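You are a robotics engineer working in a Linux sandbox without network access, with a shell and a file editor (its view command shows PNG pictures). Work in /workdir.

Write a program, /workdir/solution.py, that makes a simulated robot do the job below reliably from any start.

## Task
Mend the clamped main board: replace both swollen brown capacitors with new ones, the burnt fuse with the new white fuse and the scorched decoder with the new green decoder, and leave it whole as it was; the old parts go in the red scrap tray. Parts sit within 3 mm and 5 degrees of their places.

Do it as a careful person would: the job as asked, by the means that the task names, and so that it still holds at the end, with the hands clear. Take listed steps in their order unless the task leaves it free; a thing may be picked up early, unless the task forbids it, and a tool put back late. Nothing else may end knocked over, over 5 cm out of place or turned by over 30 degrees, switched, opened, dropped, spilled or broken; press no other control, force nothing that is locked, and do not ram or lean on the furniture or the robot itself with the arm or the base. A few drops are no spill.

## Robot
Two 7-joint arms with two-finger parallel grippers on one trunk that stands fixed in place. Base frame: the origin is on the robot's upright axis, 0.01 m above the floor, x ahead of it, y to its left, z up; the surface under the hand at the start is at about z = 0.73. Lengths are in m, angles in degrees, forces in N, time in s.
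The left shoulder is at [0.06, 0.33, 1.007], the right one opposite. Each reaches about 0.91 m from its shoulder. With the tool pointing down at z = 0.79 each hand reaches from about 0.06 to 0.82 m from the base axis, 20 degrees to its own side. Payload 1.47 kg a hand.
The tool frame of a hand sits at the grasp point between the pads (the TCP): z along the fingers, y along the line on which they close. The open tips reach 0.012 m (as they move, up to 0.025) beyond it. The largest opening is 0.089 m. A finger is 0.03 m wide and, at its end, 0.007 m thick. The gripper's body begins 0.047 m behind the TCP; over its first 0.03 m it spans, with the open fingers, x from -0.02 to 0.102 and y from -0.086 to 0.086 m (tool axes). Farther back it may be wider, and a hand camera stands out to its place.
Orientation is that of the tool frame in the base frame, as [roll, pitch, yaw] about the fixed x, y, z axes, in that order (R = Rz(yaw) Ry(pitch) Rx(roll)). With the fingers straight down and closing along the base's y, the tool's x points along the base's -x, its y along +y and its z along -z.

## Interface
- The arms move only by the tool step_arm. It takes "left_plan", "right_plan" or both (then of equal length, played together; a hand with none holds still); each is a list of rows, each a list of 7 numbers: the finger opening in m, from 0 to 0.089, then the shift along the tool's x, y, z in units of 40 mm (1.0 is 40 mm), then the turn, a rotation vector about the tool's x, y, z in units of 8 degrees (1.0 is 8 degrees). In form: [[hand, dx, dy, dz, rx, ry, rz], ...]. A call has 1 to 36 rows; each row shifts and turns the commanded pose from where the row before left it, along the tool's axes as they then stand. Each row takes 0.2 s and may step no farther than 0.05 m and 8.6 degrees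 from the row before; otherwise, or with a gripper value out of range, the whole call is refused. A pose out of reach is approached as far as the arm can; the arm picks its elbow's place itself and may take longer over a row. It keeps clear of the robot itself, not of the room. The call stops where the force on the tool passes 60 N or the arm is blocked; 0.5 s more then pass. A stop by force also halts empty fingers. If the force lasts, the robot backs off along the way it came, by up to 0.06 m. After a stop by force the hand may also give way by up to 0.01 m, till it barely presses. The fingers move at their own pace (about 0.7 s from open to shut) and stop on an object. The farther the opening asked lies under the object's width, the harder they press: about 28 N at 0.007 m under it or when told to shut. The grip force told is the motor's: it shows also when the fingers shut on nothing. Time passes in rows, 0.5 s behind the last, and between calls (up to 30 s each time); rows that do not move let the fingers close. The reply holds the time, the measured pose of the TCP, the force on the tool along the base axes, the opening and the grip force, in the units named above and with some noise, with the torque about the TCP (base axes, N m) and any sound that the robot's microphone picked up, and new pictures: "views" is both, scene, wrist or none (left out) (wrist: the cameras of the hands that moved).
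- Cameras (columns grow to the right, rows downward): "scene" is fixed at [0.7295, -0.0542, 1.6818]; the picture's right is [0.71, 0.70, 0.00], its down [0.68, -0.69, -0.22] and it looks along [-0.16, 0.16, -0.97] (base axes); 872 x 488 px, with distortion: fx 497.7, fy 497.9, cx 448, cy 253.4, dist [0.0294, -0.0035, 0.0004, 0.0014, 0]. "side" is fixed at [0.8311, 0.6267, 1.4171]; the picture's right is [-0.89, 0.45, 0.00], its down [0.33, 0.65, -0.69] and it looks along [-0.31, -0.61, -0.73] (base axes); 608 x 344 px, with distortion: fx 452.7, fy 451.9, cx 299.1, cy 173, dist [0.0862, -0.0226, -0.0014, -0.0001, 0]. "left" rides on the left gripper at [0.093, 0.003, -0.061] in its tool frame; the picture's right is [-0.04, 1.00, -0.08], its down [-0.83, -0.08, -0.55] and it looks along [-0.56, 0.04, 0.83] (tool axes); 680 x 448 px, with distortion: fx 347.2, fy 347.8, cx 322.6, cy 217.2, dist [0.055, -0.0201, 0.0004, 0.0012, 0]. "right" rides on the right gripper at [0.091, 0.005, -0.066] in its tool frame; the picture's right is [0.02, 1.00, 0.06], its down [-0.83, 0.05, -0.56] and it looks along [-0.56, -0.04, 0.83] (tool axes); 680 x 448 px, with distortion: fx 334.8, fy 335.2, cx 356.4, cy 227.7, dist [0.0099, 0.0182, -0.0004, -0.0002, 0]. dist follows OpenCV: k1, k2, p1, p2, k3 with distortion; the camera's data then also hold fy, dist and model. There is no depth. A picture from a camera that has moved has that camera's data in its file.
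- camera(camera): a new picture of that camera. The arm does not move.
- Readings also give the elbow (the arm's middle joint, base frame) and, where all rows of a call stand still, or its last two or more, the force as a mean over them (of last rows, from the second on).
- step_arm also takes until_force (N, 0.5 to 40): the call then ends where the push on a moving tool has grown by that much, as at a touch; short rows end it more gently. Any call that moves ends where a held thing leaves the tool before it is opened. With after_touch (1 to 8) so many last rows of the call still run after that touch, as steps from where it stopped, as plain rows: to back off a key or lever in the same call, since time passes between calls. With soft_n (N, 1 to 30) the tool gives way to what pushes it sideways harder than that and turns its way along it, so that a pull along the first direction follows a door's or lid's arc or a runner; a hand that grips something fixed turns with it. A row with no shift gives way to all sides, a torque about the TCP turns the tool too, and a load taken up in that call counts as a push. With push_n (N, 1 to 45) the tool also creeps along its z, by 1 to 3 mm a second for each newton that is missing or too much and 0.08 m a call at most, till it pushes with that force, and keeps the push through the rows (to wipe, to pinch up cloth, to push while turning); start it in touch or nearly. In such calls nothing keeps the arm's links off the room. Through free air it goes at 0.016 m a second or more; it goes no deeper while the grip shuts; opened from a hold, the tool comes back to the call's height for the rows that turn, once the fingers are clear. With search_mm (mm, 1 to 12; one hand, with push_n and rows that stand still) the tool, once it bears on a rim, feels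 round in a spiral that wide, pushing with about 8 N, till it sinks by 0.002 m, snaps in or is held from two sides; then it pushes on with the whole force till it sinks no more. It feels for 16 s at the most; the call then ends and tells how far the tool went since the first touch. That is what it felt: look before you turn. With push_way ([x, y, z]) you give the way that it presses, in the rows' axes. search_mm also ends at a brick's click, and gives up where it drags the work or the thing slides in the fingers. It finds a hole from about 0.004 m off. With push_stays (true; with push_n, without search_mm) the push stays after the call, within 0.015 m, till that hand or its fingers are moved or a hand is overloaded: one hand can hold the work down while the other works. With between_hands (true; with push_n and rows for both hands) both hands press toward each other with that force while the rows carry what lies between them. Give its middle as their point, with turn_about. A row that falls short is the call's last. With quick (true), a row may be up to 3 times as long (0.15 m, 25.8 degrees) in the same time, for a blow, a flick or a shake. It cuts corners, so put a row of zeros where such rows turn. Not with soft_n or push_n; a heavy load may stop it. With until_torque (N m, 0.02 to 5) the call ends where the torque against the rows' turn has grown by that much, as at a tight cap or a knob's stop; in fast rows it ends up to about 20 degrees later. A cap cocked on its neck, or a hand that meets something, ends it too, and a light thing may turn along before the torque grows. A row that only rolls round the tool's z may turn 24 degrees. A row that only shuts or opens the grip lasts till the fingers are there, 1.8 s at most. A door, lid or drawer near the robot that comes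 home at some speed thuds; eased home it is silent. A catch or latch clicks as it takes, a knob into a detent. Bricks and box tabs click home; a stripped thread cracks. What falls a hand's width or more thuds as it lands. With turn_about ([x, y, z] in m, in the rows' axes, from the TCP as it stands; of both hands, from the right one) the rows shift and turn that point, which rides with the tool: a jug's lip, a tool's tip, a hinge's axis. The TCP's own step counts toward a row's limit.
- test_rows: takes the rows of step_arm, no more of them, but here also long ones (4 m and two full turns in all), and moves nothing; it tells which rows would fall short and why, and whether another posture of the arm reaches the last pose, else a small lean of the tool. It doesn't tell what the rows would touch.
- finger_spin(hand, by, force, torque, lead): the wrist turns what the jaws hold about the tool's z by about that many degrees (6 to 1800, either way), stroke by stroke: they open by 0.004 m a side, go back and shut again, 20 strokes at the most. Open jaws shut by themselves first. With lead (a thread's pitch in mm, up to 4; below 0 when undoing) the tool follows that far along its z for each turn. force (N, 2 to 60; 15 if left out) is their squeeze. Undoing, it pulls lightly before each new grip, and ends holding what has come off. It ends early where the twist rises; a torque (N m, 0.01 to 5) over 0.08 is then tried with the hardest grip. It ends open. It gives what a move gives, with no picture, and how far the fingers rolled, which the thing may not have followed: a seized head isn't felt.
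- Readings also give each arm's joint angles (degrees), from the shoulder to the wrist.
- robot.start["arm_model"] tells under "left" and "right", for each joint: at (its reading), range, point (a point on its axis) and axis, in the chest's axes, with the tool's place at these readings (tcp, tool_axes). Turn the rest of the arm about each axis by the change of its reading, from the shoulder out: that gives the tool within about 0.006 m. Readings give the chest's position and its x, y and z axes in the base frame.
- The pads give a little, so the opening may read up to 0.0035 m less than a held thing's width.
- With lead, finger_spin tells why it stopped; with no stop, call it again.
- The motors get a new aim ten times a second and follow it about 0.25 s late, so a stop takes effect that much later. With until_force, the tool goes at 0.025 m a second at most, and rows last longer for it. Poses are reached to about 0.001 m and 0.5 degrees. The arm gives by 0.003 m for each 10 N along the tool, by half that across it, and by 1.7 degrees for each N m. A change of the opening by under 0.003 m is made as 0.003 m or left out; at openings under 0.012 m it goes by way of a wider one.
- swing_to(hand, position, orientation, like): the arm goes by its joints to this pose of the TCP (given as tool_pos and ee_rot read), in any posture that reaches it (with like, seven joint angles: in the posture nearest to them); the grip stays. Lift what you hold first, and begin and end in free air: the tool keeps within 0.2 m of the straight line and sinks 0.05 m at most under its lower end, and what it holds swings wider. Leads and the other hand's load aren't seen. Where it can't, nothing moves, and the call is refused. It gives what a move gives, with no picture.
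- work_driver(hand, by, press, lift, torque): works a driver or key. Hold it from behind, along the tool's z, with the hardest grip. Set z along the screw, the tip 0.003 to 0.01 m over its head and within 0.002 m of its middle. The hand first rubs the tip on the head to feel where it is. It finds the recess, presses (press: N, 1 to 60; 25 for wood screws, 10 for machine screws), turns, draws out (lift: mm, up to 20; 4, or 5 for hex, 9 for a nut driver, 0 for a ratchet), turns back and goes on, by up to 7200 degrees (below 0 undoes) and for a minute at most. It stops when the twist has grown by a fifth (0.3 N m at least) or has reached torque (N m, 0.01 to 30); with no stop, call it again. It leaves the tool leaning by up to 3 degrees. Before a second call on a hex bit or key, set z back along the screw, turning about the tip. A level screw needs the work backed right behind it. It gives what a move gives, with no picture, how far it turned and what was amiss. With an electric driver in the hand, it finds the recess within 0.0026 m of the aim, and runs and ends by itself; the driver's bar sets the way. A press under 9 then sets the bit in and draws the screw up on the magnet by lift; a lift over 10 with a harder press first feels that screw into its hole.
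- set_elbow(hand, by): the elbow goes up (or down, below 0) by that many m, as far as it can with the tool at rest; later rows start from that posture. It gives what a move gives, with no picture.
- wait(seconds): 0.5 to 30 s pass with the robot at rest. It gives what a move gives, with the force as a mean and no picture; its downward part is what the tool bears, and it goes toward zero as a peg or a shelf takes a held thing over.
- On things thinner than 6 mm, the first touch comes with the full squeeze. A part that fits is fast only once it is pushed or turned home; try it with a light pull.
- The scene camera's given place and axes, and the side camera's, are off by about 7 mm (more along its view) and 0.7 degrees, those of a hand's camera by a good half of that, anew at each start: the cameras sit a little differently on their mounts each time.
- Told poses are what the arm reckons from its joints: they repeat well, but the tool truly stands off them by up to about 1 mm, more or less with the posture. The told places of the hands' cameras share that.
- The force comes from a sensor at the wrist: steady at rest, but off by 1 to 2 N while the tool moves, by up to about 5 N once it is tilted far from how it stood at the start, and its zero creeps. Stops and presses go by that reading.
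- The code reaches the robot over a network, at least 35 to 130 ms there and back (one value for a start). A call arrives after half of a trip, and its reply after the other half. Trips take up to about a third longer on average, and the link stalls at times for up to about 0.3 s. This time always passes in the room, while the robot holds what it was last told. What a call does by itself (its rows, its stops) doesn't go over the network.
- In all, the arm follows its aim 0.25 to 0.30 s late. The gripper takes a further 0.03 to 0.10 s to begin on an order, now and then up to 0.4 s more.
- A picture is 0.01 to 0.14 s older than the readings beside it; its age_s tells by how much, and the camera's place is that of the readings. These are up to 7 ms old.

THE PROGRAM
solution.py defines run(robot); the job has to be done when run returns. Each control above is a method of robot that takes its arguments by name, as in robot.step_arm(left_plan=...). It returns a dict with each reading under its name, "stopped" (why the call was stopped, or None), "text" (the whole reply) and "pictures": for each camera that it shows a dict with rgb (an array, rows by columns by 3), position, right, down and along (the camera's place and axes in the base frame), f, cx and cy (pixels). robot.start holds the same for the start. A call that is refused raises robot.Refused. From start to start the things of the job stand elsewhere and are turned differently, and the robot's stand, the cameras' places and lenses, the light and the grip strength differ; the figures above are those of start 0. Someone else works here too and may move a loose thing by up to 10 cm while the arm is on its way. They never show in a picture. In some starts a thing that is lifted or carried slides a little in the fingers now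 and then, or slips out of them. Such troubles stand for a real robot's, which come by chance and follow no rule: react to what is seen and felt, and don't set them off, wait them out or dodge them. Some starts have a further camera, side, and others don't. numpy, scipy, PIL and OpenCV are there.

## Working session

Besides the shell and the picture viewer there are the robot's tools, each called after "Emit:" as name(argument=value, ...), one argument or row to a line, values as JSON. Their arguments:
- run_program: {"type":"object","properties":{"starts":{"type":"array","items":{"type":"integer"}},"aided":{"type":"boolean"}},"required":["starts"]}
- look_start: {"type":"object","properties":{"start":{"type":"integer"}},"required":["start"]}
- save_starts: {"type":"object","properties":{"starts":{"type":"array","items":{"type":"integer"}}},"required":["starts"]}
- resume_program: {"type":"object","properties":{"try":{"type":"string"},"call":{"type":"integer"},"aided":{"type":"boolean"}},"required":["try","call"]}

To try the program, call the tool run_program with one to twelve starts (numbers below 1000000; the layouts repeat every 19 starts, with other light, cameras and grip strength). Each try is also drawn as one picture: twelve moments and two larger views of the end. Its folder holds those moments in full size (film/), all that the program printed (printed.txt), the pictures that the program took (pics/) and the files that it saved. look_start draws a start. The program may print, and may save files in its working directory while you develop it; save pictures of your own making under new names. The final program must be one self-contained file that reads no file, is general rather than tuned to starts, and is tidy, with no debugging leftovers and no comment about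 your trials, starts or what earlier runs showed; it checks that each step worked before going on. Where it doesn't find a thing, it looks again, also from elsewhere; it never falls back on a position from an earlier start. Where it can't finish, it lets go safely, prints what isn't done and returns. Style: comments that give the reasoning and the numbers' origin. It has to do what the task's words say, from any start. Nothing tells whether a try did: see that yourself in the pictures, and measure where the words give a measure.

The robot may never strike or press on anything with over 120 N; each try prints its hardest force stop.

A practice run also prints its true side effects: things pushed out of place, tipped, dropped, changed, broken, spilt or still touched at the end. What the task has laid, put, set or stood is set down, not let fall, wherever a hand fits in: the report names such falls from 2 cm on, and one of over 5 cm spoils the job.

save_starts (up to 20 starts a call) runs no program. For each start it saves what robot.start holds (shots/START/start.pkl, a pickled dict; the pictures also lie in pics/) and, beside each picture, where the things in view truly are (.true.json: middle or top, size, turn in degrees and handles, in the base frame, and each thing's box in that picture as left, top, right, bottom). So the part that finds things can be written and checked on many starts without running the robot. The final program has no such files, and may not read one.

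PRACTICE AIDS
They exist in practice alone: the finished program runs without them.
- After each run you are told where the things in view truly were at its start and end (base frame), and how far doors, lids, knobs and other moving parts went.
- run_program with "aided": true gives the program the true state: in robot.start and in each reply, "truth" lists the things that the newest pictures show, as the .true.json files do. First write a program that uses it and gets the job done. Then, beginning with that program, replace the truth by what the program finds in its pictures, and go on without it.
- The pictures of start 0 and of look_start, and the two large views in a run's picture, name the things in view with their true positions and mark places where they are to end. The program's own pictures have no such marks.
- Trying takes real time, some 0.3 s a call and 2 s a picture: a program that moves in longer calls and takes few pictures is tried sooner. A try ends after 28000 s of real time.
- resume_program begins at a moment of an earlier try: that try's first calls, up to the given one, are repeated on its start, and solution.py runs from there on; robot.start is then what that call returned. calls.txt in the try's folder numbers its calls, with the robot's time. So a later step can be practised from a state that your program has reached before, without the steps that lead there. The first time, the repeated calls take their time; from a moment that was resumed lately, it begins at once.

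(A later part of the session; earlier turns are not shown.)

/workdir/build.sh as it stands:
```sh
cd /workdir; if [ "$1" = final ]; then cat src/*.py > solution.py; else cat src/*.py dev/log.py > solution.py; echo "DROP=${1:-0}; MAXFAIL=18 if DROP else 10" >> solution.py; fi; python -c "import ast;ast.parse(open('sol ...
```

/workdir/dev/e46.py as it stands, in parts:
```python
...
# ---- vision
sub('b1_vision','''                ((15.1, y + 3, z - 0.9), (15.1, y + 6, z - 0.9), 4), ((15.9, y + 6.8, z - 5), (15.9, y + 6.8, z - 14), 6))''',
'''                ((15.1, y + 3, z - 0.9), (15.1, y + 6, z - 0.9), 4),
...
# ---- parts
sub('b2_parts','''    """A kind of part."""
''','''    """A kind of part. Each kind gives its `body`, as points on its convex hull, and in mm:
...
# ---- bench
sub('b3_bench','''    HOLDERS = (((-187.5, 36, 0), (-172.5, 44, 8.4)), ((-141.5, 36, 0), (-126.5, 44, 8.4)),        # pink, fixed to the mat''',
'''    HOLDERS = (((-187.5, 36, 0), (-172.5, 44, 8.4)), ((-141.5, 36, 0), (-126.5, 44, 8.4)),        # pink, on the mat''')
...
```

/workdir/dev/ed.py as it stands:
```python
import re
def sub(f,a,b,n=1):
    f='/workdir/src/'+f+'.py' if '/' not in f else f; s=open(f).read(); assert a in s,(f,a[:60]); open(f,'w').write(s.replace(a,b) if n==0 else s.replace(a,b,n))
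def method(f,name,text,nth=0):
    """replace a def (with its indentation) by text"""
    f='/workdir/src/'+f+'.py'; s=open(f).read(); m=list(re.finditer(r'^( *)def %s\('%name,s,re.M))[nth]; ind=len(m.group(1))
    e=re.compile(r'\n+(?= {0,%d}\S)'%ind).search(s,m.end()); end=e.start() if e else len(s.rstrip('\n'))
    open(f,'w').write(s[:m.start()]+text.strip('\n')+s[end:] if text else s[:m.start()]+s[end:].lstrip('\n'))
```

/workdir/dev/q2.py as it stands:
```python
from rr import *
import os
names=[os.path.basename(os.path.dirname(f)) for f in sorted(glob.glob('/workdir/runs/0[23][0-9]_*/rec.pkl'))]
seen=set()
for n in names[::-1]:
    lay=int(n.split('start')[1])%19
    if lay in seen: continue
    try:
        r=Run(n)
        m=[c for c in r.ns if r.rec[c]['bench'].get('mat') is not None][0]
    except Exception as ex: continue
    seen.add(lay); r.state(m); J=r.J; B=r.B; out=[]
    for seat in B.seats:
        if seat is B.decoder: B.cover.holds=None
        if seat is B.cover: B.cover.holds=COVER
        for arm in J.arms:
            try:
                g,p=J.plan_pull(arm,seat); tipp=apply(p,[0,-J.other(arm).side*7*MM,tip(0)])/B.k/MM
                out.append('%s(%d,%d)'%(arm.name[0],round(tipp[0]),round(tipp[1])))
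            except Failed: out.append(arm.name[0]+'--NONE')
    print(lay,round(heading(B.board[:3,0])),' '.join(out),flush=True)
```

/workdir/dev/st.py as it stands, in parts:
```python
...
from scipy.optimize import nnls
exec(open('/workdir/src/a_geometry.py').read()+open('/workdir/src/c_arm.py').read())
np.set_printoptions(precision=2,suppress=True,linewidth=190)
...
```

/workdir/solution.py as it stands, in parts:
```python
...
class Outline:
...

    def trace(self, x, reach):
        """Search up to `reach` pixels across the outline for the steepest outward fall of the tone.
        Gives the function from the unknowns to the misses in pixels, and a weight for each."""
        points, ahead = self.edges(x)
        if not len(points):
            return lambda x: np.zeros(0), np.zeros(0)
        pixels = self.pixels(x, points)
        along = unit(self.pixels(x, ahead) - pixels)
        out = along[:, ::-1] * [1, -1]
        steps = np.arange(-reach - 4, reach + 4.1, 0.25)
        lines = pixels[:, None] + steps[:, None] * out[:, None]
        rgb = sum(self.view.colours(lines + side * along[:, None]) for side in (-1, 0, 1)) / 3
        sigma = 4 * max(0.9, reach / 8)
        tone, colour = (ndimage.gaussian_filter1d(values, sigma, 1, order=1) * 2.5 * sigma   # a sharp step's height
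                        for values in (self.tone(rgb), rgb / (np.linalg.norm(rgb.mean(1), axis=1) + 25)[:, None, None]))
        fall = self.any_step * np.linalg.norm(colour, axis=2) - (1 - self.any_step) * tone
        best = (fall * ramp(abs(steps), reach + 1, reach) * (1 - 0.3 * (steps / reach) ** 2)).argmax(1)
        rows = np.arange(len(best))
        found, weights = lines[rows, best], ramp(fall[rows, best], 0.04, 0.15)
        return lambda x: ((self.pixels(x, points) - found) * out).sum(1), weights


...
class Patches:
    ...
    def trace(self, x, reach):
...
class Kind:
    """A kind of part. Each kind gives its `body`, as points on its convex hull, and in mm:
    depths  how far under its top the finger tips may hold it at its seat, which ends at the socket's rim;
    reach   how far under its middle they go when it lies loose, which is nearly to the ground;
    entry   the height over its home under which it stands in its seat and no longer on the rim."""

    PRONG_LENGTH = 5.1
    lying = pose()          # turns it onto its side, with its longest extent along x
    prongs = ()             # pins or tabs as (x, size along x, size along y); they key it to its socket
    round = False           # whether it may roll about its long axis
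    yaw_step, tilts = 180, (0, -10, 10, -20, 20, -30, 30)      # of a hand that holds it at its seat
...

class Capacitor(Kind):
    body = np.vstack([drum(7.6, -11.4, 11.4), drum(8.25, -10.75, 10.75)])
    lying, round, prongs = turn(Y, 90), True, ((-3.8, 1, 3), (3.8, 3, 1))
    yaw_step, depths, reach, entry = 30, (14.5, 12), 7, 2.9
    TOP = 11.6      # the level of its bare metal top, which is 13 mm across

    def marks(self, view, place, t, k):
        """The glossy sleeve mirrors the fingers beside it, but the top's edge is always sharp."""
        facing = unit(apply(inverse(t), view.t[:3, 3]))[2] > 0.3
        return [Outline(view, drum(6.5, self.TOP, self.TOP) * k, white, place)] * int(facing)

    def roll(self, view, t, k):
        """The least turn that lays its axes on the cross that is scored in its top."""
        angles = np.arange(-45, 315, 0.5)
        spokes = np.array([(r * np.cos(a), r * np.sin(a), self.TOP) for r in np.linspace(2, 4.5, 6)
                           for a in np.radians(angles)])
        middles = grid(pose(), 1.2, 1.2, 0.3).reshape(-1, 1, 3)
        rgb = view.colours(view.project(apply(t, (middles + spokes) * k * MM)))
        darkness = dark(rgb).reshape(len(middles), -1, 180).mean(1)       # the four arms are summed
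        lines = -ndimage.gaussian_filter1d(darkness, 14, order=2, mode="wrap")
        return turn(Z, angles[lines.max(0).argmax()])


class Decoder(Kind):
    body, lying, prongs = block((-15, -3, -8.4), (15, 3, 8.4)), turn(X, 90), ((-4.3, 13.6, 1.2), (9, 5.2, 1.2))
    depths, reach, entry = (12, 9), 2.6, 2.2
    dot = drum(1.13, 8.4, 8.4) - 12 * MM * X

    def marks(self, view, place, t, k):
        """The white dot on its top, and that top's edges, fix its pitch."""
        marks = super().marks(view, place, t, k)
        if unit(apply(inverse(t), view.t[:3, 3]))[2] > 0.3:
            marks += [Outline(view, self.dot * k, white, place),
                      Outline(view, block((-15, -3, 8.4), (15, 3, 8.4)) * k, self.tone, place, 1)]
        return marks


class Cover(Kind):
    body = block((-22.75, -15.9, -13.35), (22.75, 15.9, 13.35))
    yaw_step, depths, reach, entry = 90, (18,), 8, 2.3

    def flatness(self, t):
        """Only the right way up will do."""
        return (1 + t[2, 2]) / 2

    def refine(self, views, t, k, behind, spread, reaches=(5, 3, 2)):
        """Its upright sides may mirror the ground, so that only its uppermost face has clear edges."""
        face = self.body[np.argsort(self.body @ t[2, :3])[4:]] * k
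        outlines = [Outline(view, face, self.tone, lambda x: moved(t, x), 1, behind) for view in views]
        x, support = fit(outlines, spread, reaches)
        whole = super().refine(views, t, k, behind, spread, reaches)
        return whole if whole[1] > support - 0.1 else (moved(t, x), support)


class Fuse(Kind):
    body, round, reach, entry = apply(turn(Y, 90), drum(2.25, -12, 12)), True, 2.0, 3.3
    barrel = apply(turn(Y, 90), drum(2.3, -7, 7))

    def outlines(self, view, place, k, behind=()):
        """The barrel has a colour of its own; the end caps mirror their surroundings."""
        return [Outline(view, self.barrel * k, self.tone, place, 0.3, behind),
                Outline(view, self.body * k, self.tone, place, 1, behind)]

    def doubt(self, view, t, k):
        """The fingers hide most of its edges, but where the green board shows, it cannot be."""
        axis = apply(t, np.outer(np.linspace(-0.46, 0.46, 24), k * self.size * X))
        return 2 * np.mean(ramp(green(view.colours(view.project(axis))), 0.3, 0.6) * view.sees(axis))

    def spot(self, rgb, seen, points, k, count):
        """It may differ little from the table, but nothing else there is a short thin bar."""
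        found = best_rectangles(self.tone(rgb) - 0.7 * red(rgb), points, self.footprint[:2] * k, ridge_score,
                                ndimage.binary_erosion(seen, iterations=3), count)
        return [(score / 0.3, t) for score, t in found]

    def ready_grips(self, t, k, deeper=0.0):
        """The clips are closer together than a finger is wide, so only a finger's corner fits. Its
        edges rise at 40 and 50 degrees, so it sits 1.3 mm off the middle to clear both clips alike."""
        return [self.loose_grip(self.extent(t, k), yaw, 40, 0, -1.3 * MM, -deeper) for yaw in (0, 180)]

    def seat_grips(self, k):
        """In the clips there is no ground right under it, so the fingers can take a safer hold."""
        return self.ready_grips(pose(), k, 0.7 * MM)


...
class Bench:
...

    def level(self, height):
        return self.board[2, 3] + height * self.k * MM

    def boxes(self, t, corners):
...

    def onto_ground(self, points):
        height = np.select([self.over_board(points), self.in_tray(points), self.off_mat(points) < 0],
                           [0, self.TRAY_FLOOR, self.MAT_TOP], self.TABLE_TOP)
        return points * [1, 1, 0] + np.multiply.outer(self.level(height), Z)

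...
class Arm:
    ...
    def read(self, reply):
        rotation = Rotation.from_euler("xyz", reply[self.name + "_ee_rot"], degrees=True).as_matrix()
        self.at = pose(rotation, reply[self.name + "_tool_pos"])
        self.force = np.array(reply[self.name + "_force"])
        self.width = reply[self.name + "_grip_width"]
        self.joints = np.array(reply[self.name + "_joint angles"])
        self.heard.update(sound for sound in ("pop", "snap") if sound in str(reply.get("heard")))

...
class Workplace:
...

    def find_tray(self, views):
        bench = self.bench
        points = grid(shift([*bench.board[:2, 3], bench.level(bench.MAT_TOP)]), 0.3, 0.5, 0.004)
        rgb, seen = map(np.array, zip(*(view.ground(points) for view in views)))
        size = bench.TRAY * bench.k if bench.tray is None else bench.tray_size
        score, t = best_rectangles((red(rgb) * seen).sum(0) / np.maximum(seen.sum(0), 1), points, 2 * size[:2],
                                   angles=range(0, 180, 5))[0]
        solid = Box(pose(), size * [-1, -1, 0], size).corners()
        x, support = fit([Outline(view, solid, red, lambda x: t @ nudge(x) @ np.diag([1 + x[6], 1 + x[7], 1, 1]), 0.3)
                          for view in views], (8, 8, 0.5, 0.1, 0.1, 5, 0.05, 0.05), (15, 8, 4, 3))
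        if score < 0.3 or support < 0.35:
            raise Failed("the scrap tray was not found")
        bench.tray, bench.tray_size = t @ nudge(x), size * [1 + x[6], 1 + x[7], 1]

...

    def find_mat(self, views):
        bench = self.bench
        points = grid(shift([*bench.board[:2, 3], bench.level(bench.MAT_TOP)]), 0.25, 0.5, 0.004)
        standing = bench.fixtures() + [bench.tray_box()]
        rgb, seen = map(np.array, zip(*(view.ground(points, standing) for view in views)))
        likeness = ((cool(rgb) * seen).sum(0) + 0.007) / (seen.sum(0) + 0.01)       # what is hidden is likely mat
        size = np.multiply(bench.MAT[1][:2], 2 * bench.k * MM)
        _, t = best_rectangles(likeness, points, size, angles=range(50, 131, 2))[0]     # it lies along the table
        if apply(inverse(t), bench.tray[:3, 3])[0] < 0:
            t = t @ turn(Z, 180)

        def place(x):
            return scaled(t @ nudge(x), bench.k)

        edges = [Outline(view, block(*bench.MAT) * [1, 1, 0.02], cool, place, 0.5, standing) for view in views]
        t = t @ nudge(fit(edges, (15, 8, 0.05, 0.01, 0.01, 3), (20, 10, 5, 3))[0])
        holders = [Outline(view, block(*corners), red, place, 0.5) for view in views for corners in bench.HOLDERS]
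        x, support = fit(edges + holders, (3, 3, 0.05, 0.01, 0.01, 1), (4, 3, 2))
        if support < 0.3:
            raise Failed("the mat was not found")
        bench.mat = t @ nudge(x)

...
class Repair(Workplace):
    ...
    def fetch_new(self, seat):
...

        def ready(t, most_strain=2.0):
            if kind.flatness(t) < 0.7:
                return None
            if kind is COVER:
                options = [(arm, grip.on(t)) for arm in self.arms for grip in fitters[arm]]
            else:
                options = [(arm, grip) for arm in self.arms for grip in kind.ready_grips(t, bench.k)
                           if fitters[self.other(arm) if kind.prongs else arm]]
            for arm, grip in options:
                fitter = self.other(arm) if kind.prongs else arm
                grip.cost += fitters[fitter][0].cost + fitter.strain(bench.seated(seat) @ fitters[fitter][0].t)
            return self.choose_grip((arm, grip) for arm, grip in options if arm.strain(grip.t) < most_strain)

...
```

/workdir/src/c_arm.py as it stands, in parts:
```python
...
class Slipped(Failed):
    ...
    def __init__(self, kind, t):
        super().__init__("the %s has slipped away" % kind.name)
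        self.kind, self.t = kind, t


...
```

```bash
cd /workdir && cat > dev/lint.py <<'EOF'
import ast,builtins,symtable,re,collections
src=open('/workdir/solution.py').read(); tree=ast.parse(src)
top=symtable.symtable(src,'s','exec'); G={s.get_name() for s in top.get_symbols() if s.is_assigned() or s.is_imported() or s.is_namespace()}
def walk(t,path):
    for s in t.get_symbols():
        n=s.get_name()
        if s.is_global() and s.is_referenced() and n not in G and not hasattr(builtins,n): print('undefined',path,n)
    for c in t.get_children(): walk(c,path+'.'+c.get_name())
walk(top,'')
cnt=collections.Counter(re.findall(r'\w+',ast.unparse(tree)))
nodoc=[]
for n in ast.walk(tree):
    if isinstance(n,(ast.FunctionDef,ast.ClassDef)):
        uses=sum(1 for m in ast.walk(tree) if isinstance(m,ast.Name) and m.id==n.name or isinstance(m,ast.Attribute) and m.attr==n.name)
        if not uses and n.name not in('run','__init__'): print('unused def',n.name)
        if not ast.get_docstring(n) and n.name!='__init__': nodoc.append('%s(%d)'%(n.name,n.end_lineno-n.lineno))
    if isinstance(n,ast.FunctionDef):
        st={m.id for m in ast.walk(n) if isinstance(m,ast.Name) and isinstance(m.ctx,ast.Store)}|{a.arg for a in n.args.args}
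        ld={m.id for m in ast.walk(n) if isinstance(m,ast.Name) and isinstance(m.ctx,ast.Load)}
        if st-ld-{'_','self'}: print('unused local',n.name,st-ld-{'_','self'})
for g in G:
    if cnt[g]<2: print('unused global',g)
at=collections.defaultdict(lambda:[0,0])
for m in ast.walk(tree):
    if isinstance(m,ast.Attribute): at[m.attr][isinstance(m.ctx,ast.Load)]+=1
print('stored, never read',[a for a,(s,l) in at.items() if s and not l])
print('no doc:',' '.join(nodoc))
print('3 blanks at',[src[:m.start()].count('\n') for m in re.finditer(r'\n\n\n\n',src)],'trailing',len(re.findall(r' +\n',src)))
EOF
python dev/lint.py
```

```text
unused local edges {'x'}
unused local roll {'t', 'k', 'view'}
unused local doubt {'t', 'k', 'view'}
stored, never read ['kind']
no doc: unit(2) pose(3) shift(1) inverse(1) apply(1) blend(2) heading(1) ramp(1) green(1) blue(1) white(1) dark(1) scaled(1) Capacitor(20) Decoder(11) Cover(14) Fuse(27) run(4) widened(1) corners(1) surface(3) project(6) colours(4) pixels(1) edges(1) around(1) map(2) trace(21) on(1) box(1) outlines(1) colours(2) level(1) boxes(1) seated(1) tray_walls(3) off_mat(1) over_board(1) in_tray(1) onto_ground(3) read(6) reaches(1) move_by(1) set_grip(2) pressure(1) other(1) nearest(1) was_blocked(1) load_boxes(1) find_tray(12) find_mat(20) match(3) corrected(1) board(1) place(1) outdated(2) loose(1) ready(11) before(1) best_grip(5) hand(1) do(3) replace(4)
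3 blanks at [1284] trailing 0
```

```bash
cd /workdir/dev && grep -c "\.kind" log.py; cat > e47.py <<'EOF'
from ed import *
sub('c_arm','        self.kind, self.t = kind, t\n','        self.t = t\n')
s=open('/workdir/src/c_arm.py').read(); open('/workdir/src/c_arm.py','w').write(s.rstrip('\n')+'\n')
sub('b2_parts','''    depths  how far under its top the finger tips may hold it at its seat, which ends at the socket's rim;''',
'''    depths  how far under its top the finger tips hold it at its seat, the safest hold first;''')
sub('b2_parts','class Capacitor(Kind):\n','class Capacitor(Kind):\n    """A can with two unlike pins, so it goes in only one way round."""\n\n')
sub('b2_parts','class Decoder(Kind):\n','class Decoder(Kind):\n    """A card that stands on a long and a short tab, with a dot on its top over the long one."""\n\n')
sub('b2_parts','class Cover(Kind):\n','class Cover(Kind):\n    """The tin shield over the decoder."""\n\n')
sub('b2_parts','class Fuse(Kind):\n','class Fuse(Kind):\n    """A barrel with two end caps, which lie in two clips either way round."""\n\n')
sub('b3_bench','''    def level(self, height):
''','''    def level(self, height):
        """The z of a height that is given over the board's top, in mm at k = 1."""
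''')
sub('b3_bench','''    def onto_ground(self, points):
''','''    def onto_ground(self, points):
        """The points on the board, the tray's floor, the mat or the table that lie under these."""
''')
sub('d_job','''    def find_tray(self, views):
''','''    def find_tray(self, views):
        """Take the tray's pose and size from the red box in these views."""
''')
sub('d_job','''    def find_mat(self, views):
''','''    def find_mat(self, views):
        """Take the mat's pose from its edges and from the pink holders on it."""
''')
sub('d_job','''        def ready(t, most_strain=2.0):
''','''        def ready(t, most_strain=2.0):
            """The best way to lift the part from pose t, counting the work of the hand that will fit it."""
''')
sub('b1_vision','''    def trace(self, x, reach):
        known,''','''    def trace(self, x, reach):
        """Match each square up to `reach` steps from its place. Gives what an Outline's trace gives."""
        known,''')
EOF
python e47.py; cd ..; sh build.sh final; python dev/lint.py | grep -v "no doc"; awk 'length>120' solution.py; grep -n -i "trial\|debug\|earlier run\|start [0-9]\|print(" solution.py; cd dev; python q2.py | head -3; wc ../solution.py
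```

```text
0
unused local edges {'x'}
unused local roll {'t', 'view', 'k'}
unused local doubt {'t', 'view', 'k'}
stored, never read []
3 blanks at [] trailing 0
1587:        bench.board_print = Print(sightings, 0.074, 0.044, bench.on_board())
1589:        bench.cover_print = Print([(view, t @ lid) for view, t in sightings], *COVER.size[:2] / 2 - 2 * MM)
2227:                print("Trouble:", trouble)
2262:    print("Not done: " + "; ".join(undone) if undone else "The board is mended.")
16 -95 l(-20,-12) r(-70,-12) l(-20,-12) r(-70,12) l(70,0) r(-70,-36) l(60,36) r(0,0) l(70,0) r(0,0)
15 -93 l(-20,-12) r(-70,-12) l(-20,-12) r(-70,12) l(70,0) r(-70,-36) l(60,36) r(0,0) l(70,0) r(0,0)
14 -90 l(-30,-12) r(-70,-24) l(-30,-36) r(-70,12) l(70,0) r(-70,-36) l(60,0) r(0,0) l(70,0) r(0,0)
  2262  16226 122771 ../solution.pyTraceback (most recent call last):
  File "/workdir/dev/q2.py", line 21, in <module>
    print(lay,round(heading(B.board[:3,0])),' '.join(out),flush=True)
    ~~~~~^^^^^^^^^^^^^^^^^^^^^^^^^^^^^^^^^^^^^^^^^^^^^^^^^^^^^^^^^^^^
BrokenPipeError: [Errno 32] Broken pipe
Exception ignored on flushing sys.stdout:
BrokenPipeError: [Errno 32] Broken pipe
```

Emit:
run_program(
  starts=[131,132,133,134,135,136,137,138,139,140,141,142],
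)

```text
start 131: the program ran to its end; ended at 965 s after 638 calls; force stops 0; side effects: none; picture: runs/033_start131/film.png
truly, at the start (base frame, m): clamped main board middle [0.616, -0.161, 0.771], turned -92.0 degrees; new blue capacitor middle [0.651, -0.038, 0.763], turned 84.0 degrees; new blue capacitor middle [0.778, 0.006, 0.755], turned -168.0 degrees; new white fuse middle [0.72, 0.166, 0.755], turned -33.0 degrees; new green decoder middle [0.491, 0.011, 0.748], turned 57.0 degrees; tin shield cover middle [0.632, -0.21, 0.795], turned -92.0 degrees; swollen brown capacitor middle [0.591, -0.095, 0.796], turned -92.0 degrees; swollen brown capacitor middle [0.648, -0.097, 0.796], turned -92.0 degrees; burnt fuse middle [0.578, -0.158, 0.787], turned -92.0 degrees; red scrap tray top [0.627, -0.364, 0.757], turned -94.0 degrees; slate work mat middle [0.619, -0.12, 0.754], turned -94.0 degrees; red scrap tray middle [0.627, -0.364, 0.767], turned -94.0 degrees
truly, at the end (base frame, m): clamped main board middle [0.616, -0.161, 0.771], turned -92.0 degrees; new blue capacitor middle [0.647, -0.096, 0.796], turned -93.0 degrees; new blue capacitor middle [0.59, -0.094, 0.797], turned -91.0 degrees; new white fuse middle [0.578, -0.157, 0.787], turned -92.0 degrees; new green decoder middle [0.632, -0.209, 0.793], turned -92.0 degrees; tin shield cover middle [0.632, -0.209, 0.795], turned -92.0 degrees; swollen brown capacitor middle [0.661, -0.341, 0.767], turned -88.0 degrees; swollen brown capacitor middle [0.607, -0.368, 0.768], turned -74.0 degrees; burnt fuse middle [0.648, -0.331, 0.76], turned -115.0 degrees; scorched decoder middle [0.626, -0.322, 0.764], turned -79.0 degrees; red scrap tray top [0.627, -0.364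, 0.757], turned -94.0 degrees; red scrap tray middle [0.627, -0.364, 0.767], turned -94.0 degrees; blue cloth middle [0.56, -0.628, 0.765], its own corners [[0.686, -0.686, 0.745], [0.646, -0.607, 0.745], [0.5, -0.561, 0.745], [0.424, -0.7, 0.766]], 28% lying open; slate work mat middle [0.619, -0.12, 0.754], turned -94.0 degrees
The board is mended.

start 132: the program ran to its end; ended at 953 s after 634 calls; force stops 0; side effects: none; picture: runs/033_start132/film.png
truly, at the start (base frame, m): clamped main board middle [0.644, 0.017, 0.763], turned -86.0 degrees; new blue capacitor middle [0.634, 0.28, 0.755], turned 76.0 degrees; new blue capacitor middle [0.739, 0.134, 0.755], turned -42.0 degrees; new white fuse middle [0.594, 0.267, 0.748], turned -119.0 degrees; new green decoder middle [0.5, 0.223, 0.741], turned 100.0 degrees; tin shield cover middle [0.665, -0.028, 0.786], turned -86.0 degrees; swollen brown capacitor middle [0.613, 0.078, 0.787], turned -86.0 degrees; swollen brown capacitor middle [0.668, 0.082, 0.787], turned -86.0 degrees; burnt fuse middle [0.608, 0.016, 0.778], turned -86.0 degrees; red scrap tray top [0.705, -0.213, 0.749], turned -83.0 degrees; slate work mat middle [0.654, 0.017, 0.746], turned -83.0 degrees; red scrap tray middle [0.705, -0.213, 0.759], turned -83.0 degrees
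truly, at the end (base frame, m): clamped main board middle [0.643, 0.017, 0.763], turned -85.0 degrees; new blue capacitor middle [0.667, 0.082, 0.787], turned -86.0 degrees; new blue capacitor middle [0.612, 0.078, 0.787], turned -85.0 degrees; new white fuse middle [0.607, 0.016, 0.778], turned -85.0 degrees; new green decoder middle [0.664, -0.027, 0.784], turned -85.0 degrees; tin shield cover middle [0.664, -0.027, 0.786], turned -86.0 degrees; swollen brown capacitor middle [0.737, -0.198, 0.763], turned -111.0 degrees; swollen brown capacitor middle [0.687, -0.198, 0.76], turned -119.0 degrees; burnt fuse middle [0.699, -0.223, 0.752], turned -104.0 degrees; scorched decoder middle [0.73, -0.237, 0.753], turned -95.0 degrees; red scrap tray top [0.705, -0.212, 0.749], turned -83.0 degrees; blue cloth middle [0.69, -0.493, 0.758], its own corners [[0.824, -0.527, 0.738], [0.771, -0.457, 0.738], [0.619, -0.438, 0.738], [0.569, -0.589, 0.759]], 28% lying open; red scrap tray middle [0.705, -0.212, 0.759], turned -83.0 degrees
Trouble: the new capacitor has slipped away
The board is mended.

start 133: the program ran to its end; ended at 1593 s after 991 calls; force stops 0; side effects: mb fuse was dropped, not set down; picture: runs/033_start133/film.png
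truly, at the start (base frame, m): clamped main board middle [0.653, 0.088, 0.756], turned -84.0 degrees; new blue capacitor middle [0.732, 0.256, 0.74], turned 85.0 degrees; new blue capacitor middle [0.761, 0.203, 0.74], turned -45.0 degrees; new white fuse middle [0.562, 0.364, 0.741], turned 135.0 degrees; new green decoder middle [0.526, 0.212, 0.741], turned 167.0 degrees; tin shield cover middle [0.675, 0.045, 0.779], turned -84.0 degrees; swollen brown capacitor middle [0.62, 0.148, 0.78], turned -84.0 degrees; swollen brown capacitor middle [0.675, 0.154, 0.78], turned -84.0 degrees; burnt fuse middle [0.617, 0.086, 0.771], turned -84.0 degrees; red scrap tray top [0.691, -0.164, 0.742], turned -83.0 degrees; red scrap tray middle [0.691, -0.164, 0.751], turned -83.0 degrees; slate work mat middle [0.638, 0.065, 0.739], turned -83.0 degrees
truly, at the end (base frame, m): clamped main board middle [0.652, 0.088, 0.756], turned -84.0 degrees; new blue capacitor middle [0.619, 0.148, 0.78], turned -84.0 degrees; new blue capacitor middle [0.674, 0.154, 0.781], turned -85.0 degrees; new white fuse middle [0.399, 0.38, 0.733], turned 2.0 degrees; new green decoder middle [0.674, 0.045, 0.777], turned -84.0 degrees; tin shield cover middle [0.674, 0.045, 0.779], turned -84.0 degrees; swollen brown capacitor middle [0.691, -0.141, 0.752], turned -100.0 degrees; swollen brown capacitor middle [0.659, -0.184, 0.752], turned 61.0 degrees; burnt fuse middle [0.708, -0.194, 0.744], turned -178.0 degrees; scorched decoder middle [0.71, -0.187, 0.757], turned -86.0 degrees; red scrap tray top [0.691, -0.164, 0.742], turned -83.0 degrees; blue cloth middle [0.662, -0.448, 0.751], its own corners [[0.796, -0.481, 0.731], [0.743, -0.411, 0.731], [0.591, -0.392, 0.731], [0.541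, -0.543, 0.752]], 28% lying open
Trouble: the new fuse has slipped away
Trouble: the new fuse did not snap home
Trouble: the left hand missed the new fuse
Trouble: no ground was felt under the new fuse
Trouble: no new fuse was found
Trouble: the right hand missed the new fuse
Trouble: no new fuse was found
Not done: fitting the new fuse

start 134: the program ran to its end; ended at 988 s after 640 calls; force stops 0; side effects: none; picture: runs/033_start134/film.png
truly, at the start (base frame, m): clamped main board middle [0.616, -0.095, 0.771], turned -86.0 degrees; new blue capacitor middle [0.672, 0.149, 0.763], turned 114.0 degrees; new blue capacitor middle [0.653, 0.084, 0.763], turned -98.0 degrees; new white fuse middle [0.58, 0.024, 0.755], turned -142.0 degrees; new green decoder middle [0.475, -0.01, 0.752], turned -163.0 degrees; tin shield cover middle [0.637, -0.142, 0.795], turned -86.0 degrees; swollen brown capacitor middle [0.584, -0.032, 0.796], turned -86.0 degrees; swollen brown capacitor middle [0.641, -0.028, 0.796], turned -86.0 degrees; burnt fuse middle [0.578, -0.096, 0.787], turned -86.0 degrees; red scrap tray top [0.666, -0.352, 0.756], turned -83.0 degrees
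truly, at the end (base frame, m): clamped main board middle [0.615, -0.095, 0.771], turned -86.0 degrees; new blue capacitor middle [0.64, -0.028, 0.798], turned -86.0 degrees; new blue capacitor middle [0.583, -0.032, 0.797], turned -86.0 degrees; new white fuse middle [0.578, -0.095, 0.786], turned -86.0 degrees; new green decoder middle [0.636, -0.141, 0.793], turned -87.0 degrees; tin shield cover middle [0.636, -0.141, 0.795], turned -86.0 degrees; swollen brown capacitor middle [0.636, -0.325, 0.767], turned -103.0 degrees; swollen brown capacitor middle [0.692, -0.351, 0.767], turned -58.0 degrees; burnt fuse middle [0.655, -0.364, 0.759], turned -165.0 degrees; scorched decoder middle [0.662, -0.381, 0.77], turned -86.0 degrees; red scrap tray top [0.666, -0.352, 0.756], turned -83.0 degrees; blue cloth middle [0.573, -0.557, 0.765], its own corners [[0.703, -0.605, 0.745], [0.657, -0.53, 0.745], [0.509, -0.495, 0.745], [0.442, -0.639, 0.766]], 28% lying open; red scrap tray middle [0.666, -0.352, 0.765], turned -83.0 degrees; slate work mat middle [0.612, -0.114, 0.754], turned -83.0 degrees
The board is mended.

start 135: the program ran to its end; ended at 1126 s after 746 calls; force stops 0; side effects: none; picture: runs/033_start135/film.png
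truly, at the start (base frame, m): clamped main board middle [0.66, -0.006, 0.764], turned -88.0 degrees; new blue capacitor middle [0.811, 0.248, 0.751], turned 21.0 degrees; new blue capacitor middle [0.801, 0.136, 0.749], turned 3.0 degrees; new white fuse middle [0.656, 0.331, 0.749], turned 44.0 degrees; new green decoder middle [0.56, 0.147, 0.742], turned -178.0 degrees; tin shield cover middle [0.679, -0.051, 0.787], turned -88.0 degrees; swollen brown capacitor middle [0.632, 0.055, 0.788], turned -88.0 degrees; swollen brown capacitor middle [0.687, 0.057, 0.788], turned -88.0 degrees; burnt fuse middle [0.625, -0.005, 0.779], turned -88.0 degrees; red scrap tray top [0.669, -0.215, 0.75], turned -96.0 degrees; slate work mat middle [0.67, 0.017, 0.748], turned -96.0 degrees; red scrap tray middle [0.669, -0.215, 0.761], turned -96.0 degrees
truly, at the end (base frame, m): clamped main board middle [0.66, -0.006, 0.764], turned -88.0 degrees; new blue capacitor middle [0.632, 0.056, 0.788], turned -88.0 degrees; new blue capacitor middle [0.687, 0.057, 0.788], turned -88.0 degrees; new white fuse middle [0.625, -0.005, 0.779], turned 92.0 degrees; new green decoder middle [0.679, -0.05, 0.785], turned -87.0 degrees; tin shield cover middle [0.679, -0.05, 0.787], turned -88.0 degrees; swollen brown capacitor middle [0.688, -0.263, 0.761], turned 51.0 degrees; swollen brown capacitor middle [0.656, -0.195, 0.761], turned -141.0 degrees; burnt fuse middle [0.653, -0.239, 0.753], turned -105.0 degrees; scorched decoder middle [0.646, -0.239, 0.764], turned -91.0 degrees; red scrap tray top [0.669, -0.215, 0.75], turned -96.0 degrees; blue cloth middle [0.592, -0.488, 0.759], its own corners [[0.716, -0.55, 0.739], [0.679, -0.47, 0.739], [0.535, -0.419, 0.739],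 [0.453, -0.554, 0.761]], 28% lying open; red scrap tray middle [0.669, -0.215, 0.761], turned -96.0 degrees
The board is mended.

start 136: the program ran to its end; ended at 1024 s after 710 calls; force stops 0; side effects: none; picture: runs/033_start136/film.png
truly, at the start (base frame, m): clamped main board middle [0.6, -0.016, 0.771], turned -88.0 degrees; new blue capacitor middle [0.742, 0.261, 0.755], turned -140.0 degrees; new blue capacitor middle [0.725, 0.157, 0.755], turned 16.0 degrees; new white fuse middle [0.5, 0.207, 0.755], turned 71.0 degrees; new green decoder middle [0.507, -0.041, 0.756], turned 0.0 degrees; tin shield cover middle [0.619, -0.062, 0.795], turned -88.0 degrees; swollen brown capacitor middle [0.57, 0.048, 0.796], turned -88.0 degrees; swollen brown capacitor middle [0.627, 0.05, 0.796], turned -88.0 degrees; burnt fuse middle [0.562, -0.015, 0.786], turned -88.0 degrees; red scrap tray top [0.622, -0.264, 0.756], turned -88.0 degrees; red scrap tray middle [0.622, -0.264, 0.767], turned -88.0 degrees; slate work mat middle [0.59, -0.023, 0.754], turned -88.0 degrees; blue cloth middle [0.581, -0.535, 0.765], its own corners [[0.712, -0.579, 0.745], [0.665, -0.505, 0.745], [0.515, -0.474, 0.745], [0.452, -0.619, 0.766]], 28% lying open
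truly, at the end (base frame, m): clamped main board middle [0.599, -0.015, 0.771], turned -88.0 degrees; new blue capacitor middle [0.626, 0.051, 0.796], turned -88.0 degrees; new blue capacitor middle [0.569, 0.049, 0.796], turned -87.0 degrees; new white fuse middle [0.562, -0.015, 0.786], turned 92.0 degrees; new green decoder middle [0.619, -0.062, 0.792], turned -88.0 degrees; tin shield cover middle [0.619, -0.062, 0.795], turned -87.0 degrees; swollen brown capacitor middle [0.619, -0.213, 0.767], turned 84.0 degrees; swollen brown capacitor middle [0.597, -0.286, 0.767], turned 63.0 degrees; burnt fuse middle [0.624, -0.252, 0.76], turned -124.0 degrees; scorched decoder middle [0.651, -0.262, 0.76], turned -110.0 degrees; red scrap tray top [0.622, -0.264, 0.756], turned -88.0 degrees; blue cloth middle [0.581, -0.535, 0.765], its own corners [[0.712, -0.579, 0.745], [0.665, -0.505, 0.745], [0.515, -0.474, 0.745], [0.452, -0.619, 0.766]], 28% lying open; red scrap tray middle [0.622, -0.264, 0.767], turned -88.0 degrees
Trouble: the left hand missed the new capacitor
Trouble: the shield cover has slipped away
The board is mended.

start 137: the program ran to its end; ended at 1042 s after 709 calls; force stops 0; side effects: none; picture: runs/033_start137/film.png
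truly, at the start (base frame, m): clamped main board middle [0.617, -0.026, 0.768], turned -92.0 degrees; new blue capacitor middle [0.74, -0.036, 0.753], turned 89.0 degrees; new blue capacitor middle [0.771, 0.204, 0.753], turned 173.0 degrees; new white fuse middle [0.547, 0.236, 0.753], turned -108.0 degrees; new green decoder middle [0.516, -0.032, 0.754], turned 20.0 degrees; tin shield cover middle [0.633, -0.074, 0.792], turned -92.0 degrees; swollen brown capacitor middle [0.593, 0.039, 0.793], turned -92.0 degrees; swollen brown capacitor middle [0.649, 0.036, 0.793], turned -92.0 degrees; burnt fuse middle [0.58, -0.023, 0.784], turned -92.0 degrees; red scrap tray top [0.645, -0.255, 0.754], turned -89.0 degrees; red scrap tray middle [0.645, -0.255, 0.763], turned -89.0 degrees; slate work mat middle [0.616, -0.017, 0.751], turned -89.0 degrees
truly, at the end (base frame, m): clamped main board middle [0.617, -0.026, 0.768], turned -92.0 degrees; new blue capacitor middle [0.648, 0.037, 0.793], turned -92.0 degrees; new blue capacitor middle [0.592, 0.04, 0.793], turned -92.0 degrees; new white fuse middle [0.58, -0.022, 0.784], turned -92.0 degrees; new green decoder middle [0.632, -0.073, 0.79], turned -92.0 degrees; tin shield cover middle [0.632, -0.073, 0.792], turned -92.0 degrees; swollen brown capacitor middle [0.638, -0.295, 0.764], turned -21.0 degrees; swollen brown capacitor middle [0.628, -0.239, 0.764], turned -126.0 degrees; burnt fuse middle [0.661, -0.228, 0.757], turned -152.0 degrees; scorched decoder middle [0.677, -0.269, 0.757], turned -110.0 degrees; red scrap tray top [0.645, -0.255, 0.754], turned -89.0 degrees; blue cloth middle [0.602, -0.528, 0.763], its own corners [[0.733, -0.574, 0.743], [0.687, -0.5, 0.743], [0.537, -0.467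, 0.743], [0.473, -0.611, 0.764]], 28% lying open; red scrap tray middle [0.645, -0.255, 0.763], turned -89.0 degrees
Trouble: the scrap tray was not found
The board is mended.

start 138: the program ran to its end; ended at 858 s after 579 calls; force stops 0; side effects: none; picture: runs/033_start138/film.png
truly, at the start (base frame, m): clamped main board middle [0.604, -0.097, 0.769], turned -87.0 degrees; new blue capacitor middle [0.702, 0.081, 0.761], turned 174.0 degrees; new blue capacitor middle [0.757, 0.146, 0.754], turned 167.0 degrees; new white fuse middle [0.56, 0.212, 0.754], turned -111.0 degrees; new green decoder middle [0.542, 0.102, 0.755], turned 58.0 degrees; tin shield cover middle [0.623, -0.142, 0.792], turned -87.0 degrees; swollen brown capacitor middle [0.574, -0.036, 0.793], turned -87.0 degrees; swollen brown capacitor middle [0.629, -0.033, 0.793], turned -87.0 degrees; burnt fuse middle [0.568, -0.097, 0.784], turned -87.0 degrees; red scrap tray top [0.606, -0.297, 0.755], turned -94.0 degrees; slate work mat middle [0.601, -0.062, 0.752], turned -95.0 degrees; red scrap tray middle [0.606, -0.297, 0.766], turned -94.0 degrees
truly, at the end (base frame, m): clamped main board middle [0.603, -0.097, 0.769], turned -87.0 degrees; new blue capacitor middle [0.629, -0.032, 0.794], turned -87.0 degrees; new blue capacitor middle [0.574, -0.035, 0.793], turned -87.0 degrees; new white fuse middle [0.567, -0.096, 0.784], turned -87.0 degrees; new green decoder middle [0.623, -0.142, 0.79], turned -87.0 degrees; tin shield cover middle [0.623, -0.142, 0.792], turned -87.0 degrees; swollen brown capacitor middle [0.576, -0.287, 0.766], turned -124.0 degrees; swollen brown capacitor middle [0.631, -0.302, 0.766], turned -80.0 degrees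; burnt fuse middle [0.596, -0.327, 0.758], turned -87.0 degrees; scorched decoder middle [0.631, -0.263, 0.759], turned -66.0 degrees; red scrap tray top [0.606, -0.297, 0.755], turned -94.0 degrees; blue cloth middle [0.545, -0.557, 0.764], its own corners [[0.671, -0.613, 0.744], [0.631, -0.535, 0.744], [0.485, -0.49, 0.744], [0.409, -0.629, 0.765]], 28% lying open; red scrap tray middle [0.606, -0.297, 0.766], turned -94.0 degrees
The board is mended.

start 139: the program ran to its end; ended at 1040 s after 692 calls; force stops 2, the hardest at 60 N; side effects: none; picture: runs/033_start139/film.png
truly, at the start (base frame, m): clamped main board middle [0.589, -0.15, 0.772], turned -88.0 degrees; new blue capacitor middle [0.716, 0.013, 0.756], turned -117.0 degrees; new blue capacitor middle [0.76, -0.215, 0.756], turned -8.0 degrees; new white fuse middle [0.558, 0.155, 0.756], turned -27.0 degrees; new green decoder middle [0.455, -0.006, 0.749], turned -113.0 degrees; tin shield cover middle [0.608, -0.197, 0.796], turned -88.0 degrees; swollen brown capacitor middle [0.559, -0.086, 0.797], turned -88.0 degrees; swollen brown capacitor middle [0.616, -0.084, 0.797], turned -88.0 degrees; burnt fuse middle [0.551, -0.149, 0.788], turned -88.0 degrees; red scrap tray top [0.597, -0.356, 0.757], turned -92.0 degrees; red scrap tray middle [0.597, -0.356, 0.767], turned -92.0 degrees; slate work mat middle [0.581, -0.113, 0.755], turned -92.0 degrees; blue cloth middle [0.537, -0.622, 0.766], its own corners [[0.665, -0.676, 0.746], [0.623, -0.599, 0.746], [0.476, -0.557, 0.746], [0.403, -0.698, 0.768]], 28% lying open
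truly, at the end (base frame, m): clamped main board middle [0.589, -0.149, 0.772], turned -88.0 degrees; new blue capacitor middle [0.559, -0.085, 0.797], turned -88.0 degrees; new blue capacitor middle [0.616, -0.083, 0.797], turned -88.0 degrees; new white fuse middle [0.551, -0.148, 0.788], turned -88.0 degrees; new green decoder middle [0.608, -0.196, 0.794], turned -87.0 degrees; tin shield cover middle [0.608, -0.196, 0.796], turned -88.0 degrees; swollen brown capacitor middle [0.582, -0.346, 0.775], turned -127.0 degrees; swollen brown capacitor middle [0.621, -0.362, 0.768], turned -78.0 degrees; burnt fuse middle [0.546, -0.384, 0.76], turned -94.0 degrees; scorched decoder middle [0.594, -0.394, 0.761], turned -90.0 degrees; red scrap tray top [0.597, -0.356, 0.757], turned -92.0 degrees; red scrap tray middle [0.597, -0.356, 0.767], turned -92.0 degrees; blue cloth middle [0.537, -0.622, 0.766], its own corners [[0.665, -0.676, 0.746], [0.623, -0.599, 0.746], [0.476, -0.557, 0.746], [0.403, -0.698, 0.768]], 28% lying open; slate work mat middle [0.581, -0.113, 0.755], turned -92.0 degrees
The board is mended.

start 140: the program ran to its end; ended at 915 s after 583 calls; force stops 0; side effects: none; picture: runs/033_start140/film.png
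truly, at the start (base frame, m): clamped main board middle [0.647, -0.039, 0.767], turned -87.0 degrees; new blue capacitor middle [0.708, 0.095, 0.759], turned 17.0 degrees; new blue capacitor middle [0.811, 0.221, 0.751], turned -46.0 degrees; new white fuse middle [0.629, 0.293, 0.751], turned -122.0 degrees; new green decoder middle [0.599, 0.203, 0.752], turned -40.0 degrees; tin shield cover middle [0.668, -0.085, 0.791], turned -87.0 degrees; swollen brown capacitor middle [0.616, 0.024, 0.792], turned -87.0 degrees; swollen brown capacitor middle [0.673, 0.027, 0.792], turned -87.0 degrees; burnt fuse middle [0.61, -0.039, 0.783], turned -87.0 degrees; red scrap tray top [0.684, -0.239, 0.752], turned -90.0 degrees; red scrap tray middle [0.684, -0.239, 0.762], turned -90.0 degrees; slate work mat middle [0.66, 0.002, 0.75], turned -90.0 degrees
truly, at the end (base frame, m): clamped main board middle [0.647, -0.039, 0.767], turned -87.0 degrees; new blue capacitor middle [0.672, 0.028, 0.793], turned -87.0 degrees; new blue capacitor middle [0.615, 0.025, 0.792], turned -87.0 degrees; new white fuse middle [0.609, -0.038, 0.783], turned 93.0 degrees; new green decoder middle [0.667, -0.085, 0.789], turned -86.0 degrees; tin shield cover middle [0.667, -0.085, 0.791], turned -86.0 degrees; swollen brown capacitor middle [0.667, -0.198, 0.763], turned 62.0 degrees; swollen brown capacitor middle [0.708, -0.25, 0.763], turned -127.0 degrees; burnt fuse middle [0.661, -0.283, 0.755], turned 117.0 degrees; scorched decoder middle [0.675, -0.243, 0.756], turned -82.0 degrees; red scrap tray top [0.684, -0.239, 0.752], turned -90.0 degrees; blue cloth middle [0.634, -0.509, 0.761], its own corners [[0.763, -0.558, 0.741], [0.719, -0.483, 0.741], [0.57, -0.446,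 0.741], [0.503, -0.589, 0.762]], 28% lying open; red scrap tray middle [0.684, -0.239, 0.762], turned -90.0 degrees
The board is mended.

start 141: the program ran to its end; ended at 984 s after 658 calls; force stops 1, the hardest at 62 N; side effects: none; picture: runs/033_start141/film.png
truly, at the start (base frame, m): clamped main board middle [0.646, -0.008, 0.761], turned -80.0 degrees; new blue capacitor middle [0.778, 0.3, 0.746], turned -39.0 degrees; new blue capacitor middle [0.716, 0.169, 0.753], turned 145.0 degrees; new white fuse middle [0.556, 0.326, 0.746], turned -64.0 degrees; new green decoder middle [0.551, 0.102, 0.747], turned -10.0 degrees; tin shield cover middle [0.67, -0.049, 0.783], turned -80.0 degrees; swollen brown capacitor middle [0.609, 0.047, 0.785], turned -80.0 degrees; swollen brown capacitor middle [0.662, 0.057, 0.785], turned -80.0 degrees; burnt fuse middle [0.611, -0.013, 0.776], turned -80.0 degrees; red scrap tray top [0.677, -0.196, 0.747], turned -89.0 degrees; slate work mat middle [0.649, 0.032, 0.745], turned -89.0 degrees; red scrap tray middle [0.677, -0.196, 0.758], turned -89.0 degrees; blue cloth middle [0.636, -0.479, 0.757], its own corners [[0.767, -0.525, 0.736], [0.72, -0.451, 0.736], [0.571, -0.418, 0.736], [0.507, -0.563, 0.758]], 28% lying open
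truly, at the end (base frame, m): clamped main board middle [0.646, -0.008, 0.761], turned -80.0 degrees; new blue capacitor middle [0.609, 0.048, 0.785], turned -81.0 degrees; new blue capacitor middle [0.662, 0.057, 0.785], turned -80.0 degrees; new white fuse middle [0.61, -0.012, 0.776], turned -80.0 degrees; new green decoder middle [0.67, -0.049, 0.781], turned -79.0 degrees; tin shield cover middle [0.67, -0.049, 0.783], turned -80.0 degrees; swollen brown capacitor middle [0.669, -0.222, 0.758], turned -89.0 degrees; swollen brown capacitor middle [0.661, -0.181, 0.758], turned -133.0 degrees; burnt fuse middle [0.693, -0.199, 0.75], turned 159.0 degrees; scorched decoder middle [0.697, -0.192, 0.763], turned -101.0 degrees; red scrap tray top [0.677, -0.196, 0.747], turned -89.0 degrees; blue cloth middle [0.636, -0.479, 0.757], its own corners [[0.767, -0.525, 0.736], [0.72, -0.451, 0.736], [0.571, -0.418, 0.736], [0.507, -0.563, 0.758]], 28% lying open; red scrap tray middle [0.677, -0.196, 0.758], turned -89.0 degrees
The board is mended.

start 142: the program ran to its end; ended at 973 s after 599 calls; force stops 0; side effects: none; picture: runs/033_start142/film.png
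truly, at the start (base frame, m): clamped main board middle [0.639, 0.013, 0.758], turned -106.0 degrees; new blue capacitor middle [0.804, 0.285, 0.742], turned 97.0 degrees; new blue capacitor middle [0.736, 0.165, 0.75], turned -102.0 degrees; new white fuse middle [0.617, 0.268, 0.742], turned -137.0 degrees; new green decoder middle [0.593, 0.224, 0.743], turned 170.0 degrees; tin shield cover middle [0.644, -0.037, 0.782], turned -106.0 degrees; swollen brown capacitor middle [0.631, 0.083, 0.783], turned -106.0 degrees; swollen brown capacitor middle [0.685, 0.067, 0.783], turned -106.0 degrees; burnt fuse middle [0.604, 0.025, 0.773], turned -106.0 degrees; red scrap tray top [0.642, -0.209, 0.743], turned -97.0 degrees; slate work mat middle [0.646, 0.032, 0.741], turned -97.0 degrees; red scrap tray middle [0.642, -0.209, 0.752], turned -97.0 degrees
truly, at the end (base frame, m): clamped main board middle [0.639, 0.013, 0.758], turned -106.0 degrees; new blue capacitor middle [0.685, 0.068, 0.783], turned -105.0 degrees; new blue capacitor middle [0.63, 0.083, 0.783], turned -106.0 degrees; new white fuse middle [0.604, 0.025, 0.773], turned -106.0 degrees; new green decoder middle [0.643, -0.037, 0.779], turned -105.0 degrees; tin shield cover middle [0.643, -0.037, 0.782], turned -105.0 degrees; swollen brown capacitor middle [0.631, -0.182, 0.754], turned -80.0 degrees; swollen brown capacitor middle [0.653, -0.232, 0.754], turned -165.0 degrees; burnt fuse middle [0.624, -0.202, 0.746], turned 176.0 degrees; scorched decoder middle [0.612, -0.249, 0.747], turned -4.0 degrees; red scrap tray top [0.642, -0.209, 0.743], turned -97.0 degrees; blue cloth middle [0.562, -0.473, 0.752], its own corners [[0.685, -0.536, 0.732], [0.649, -0.456, 0.732], [0.506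, -0.403, 0.732], [0.422, -0.537, 0.753]], 28% lying open; red scrap tray middle [0.642, -0.209, 0.752], turned -97.0 degrees
The board is mended.
```

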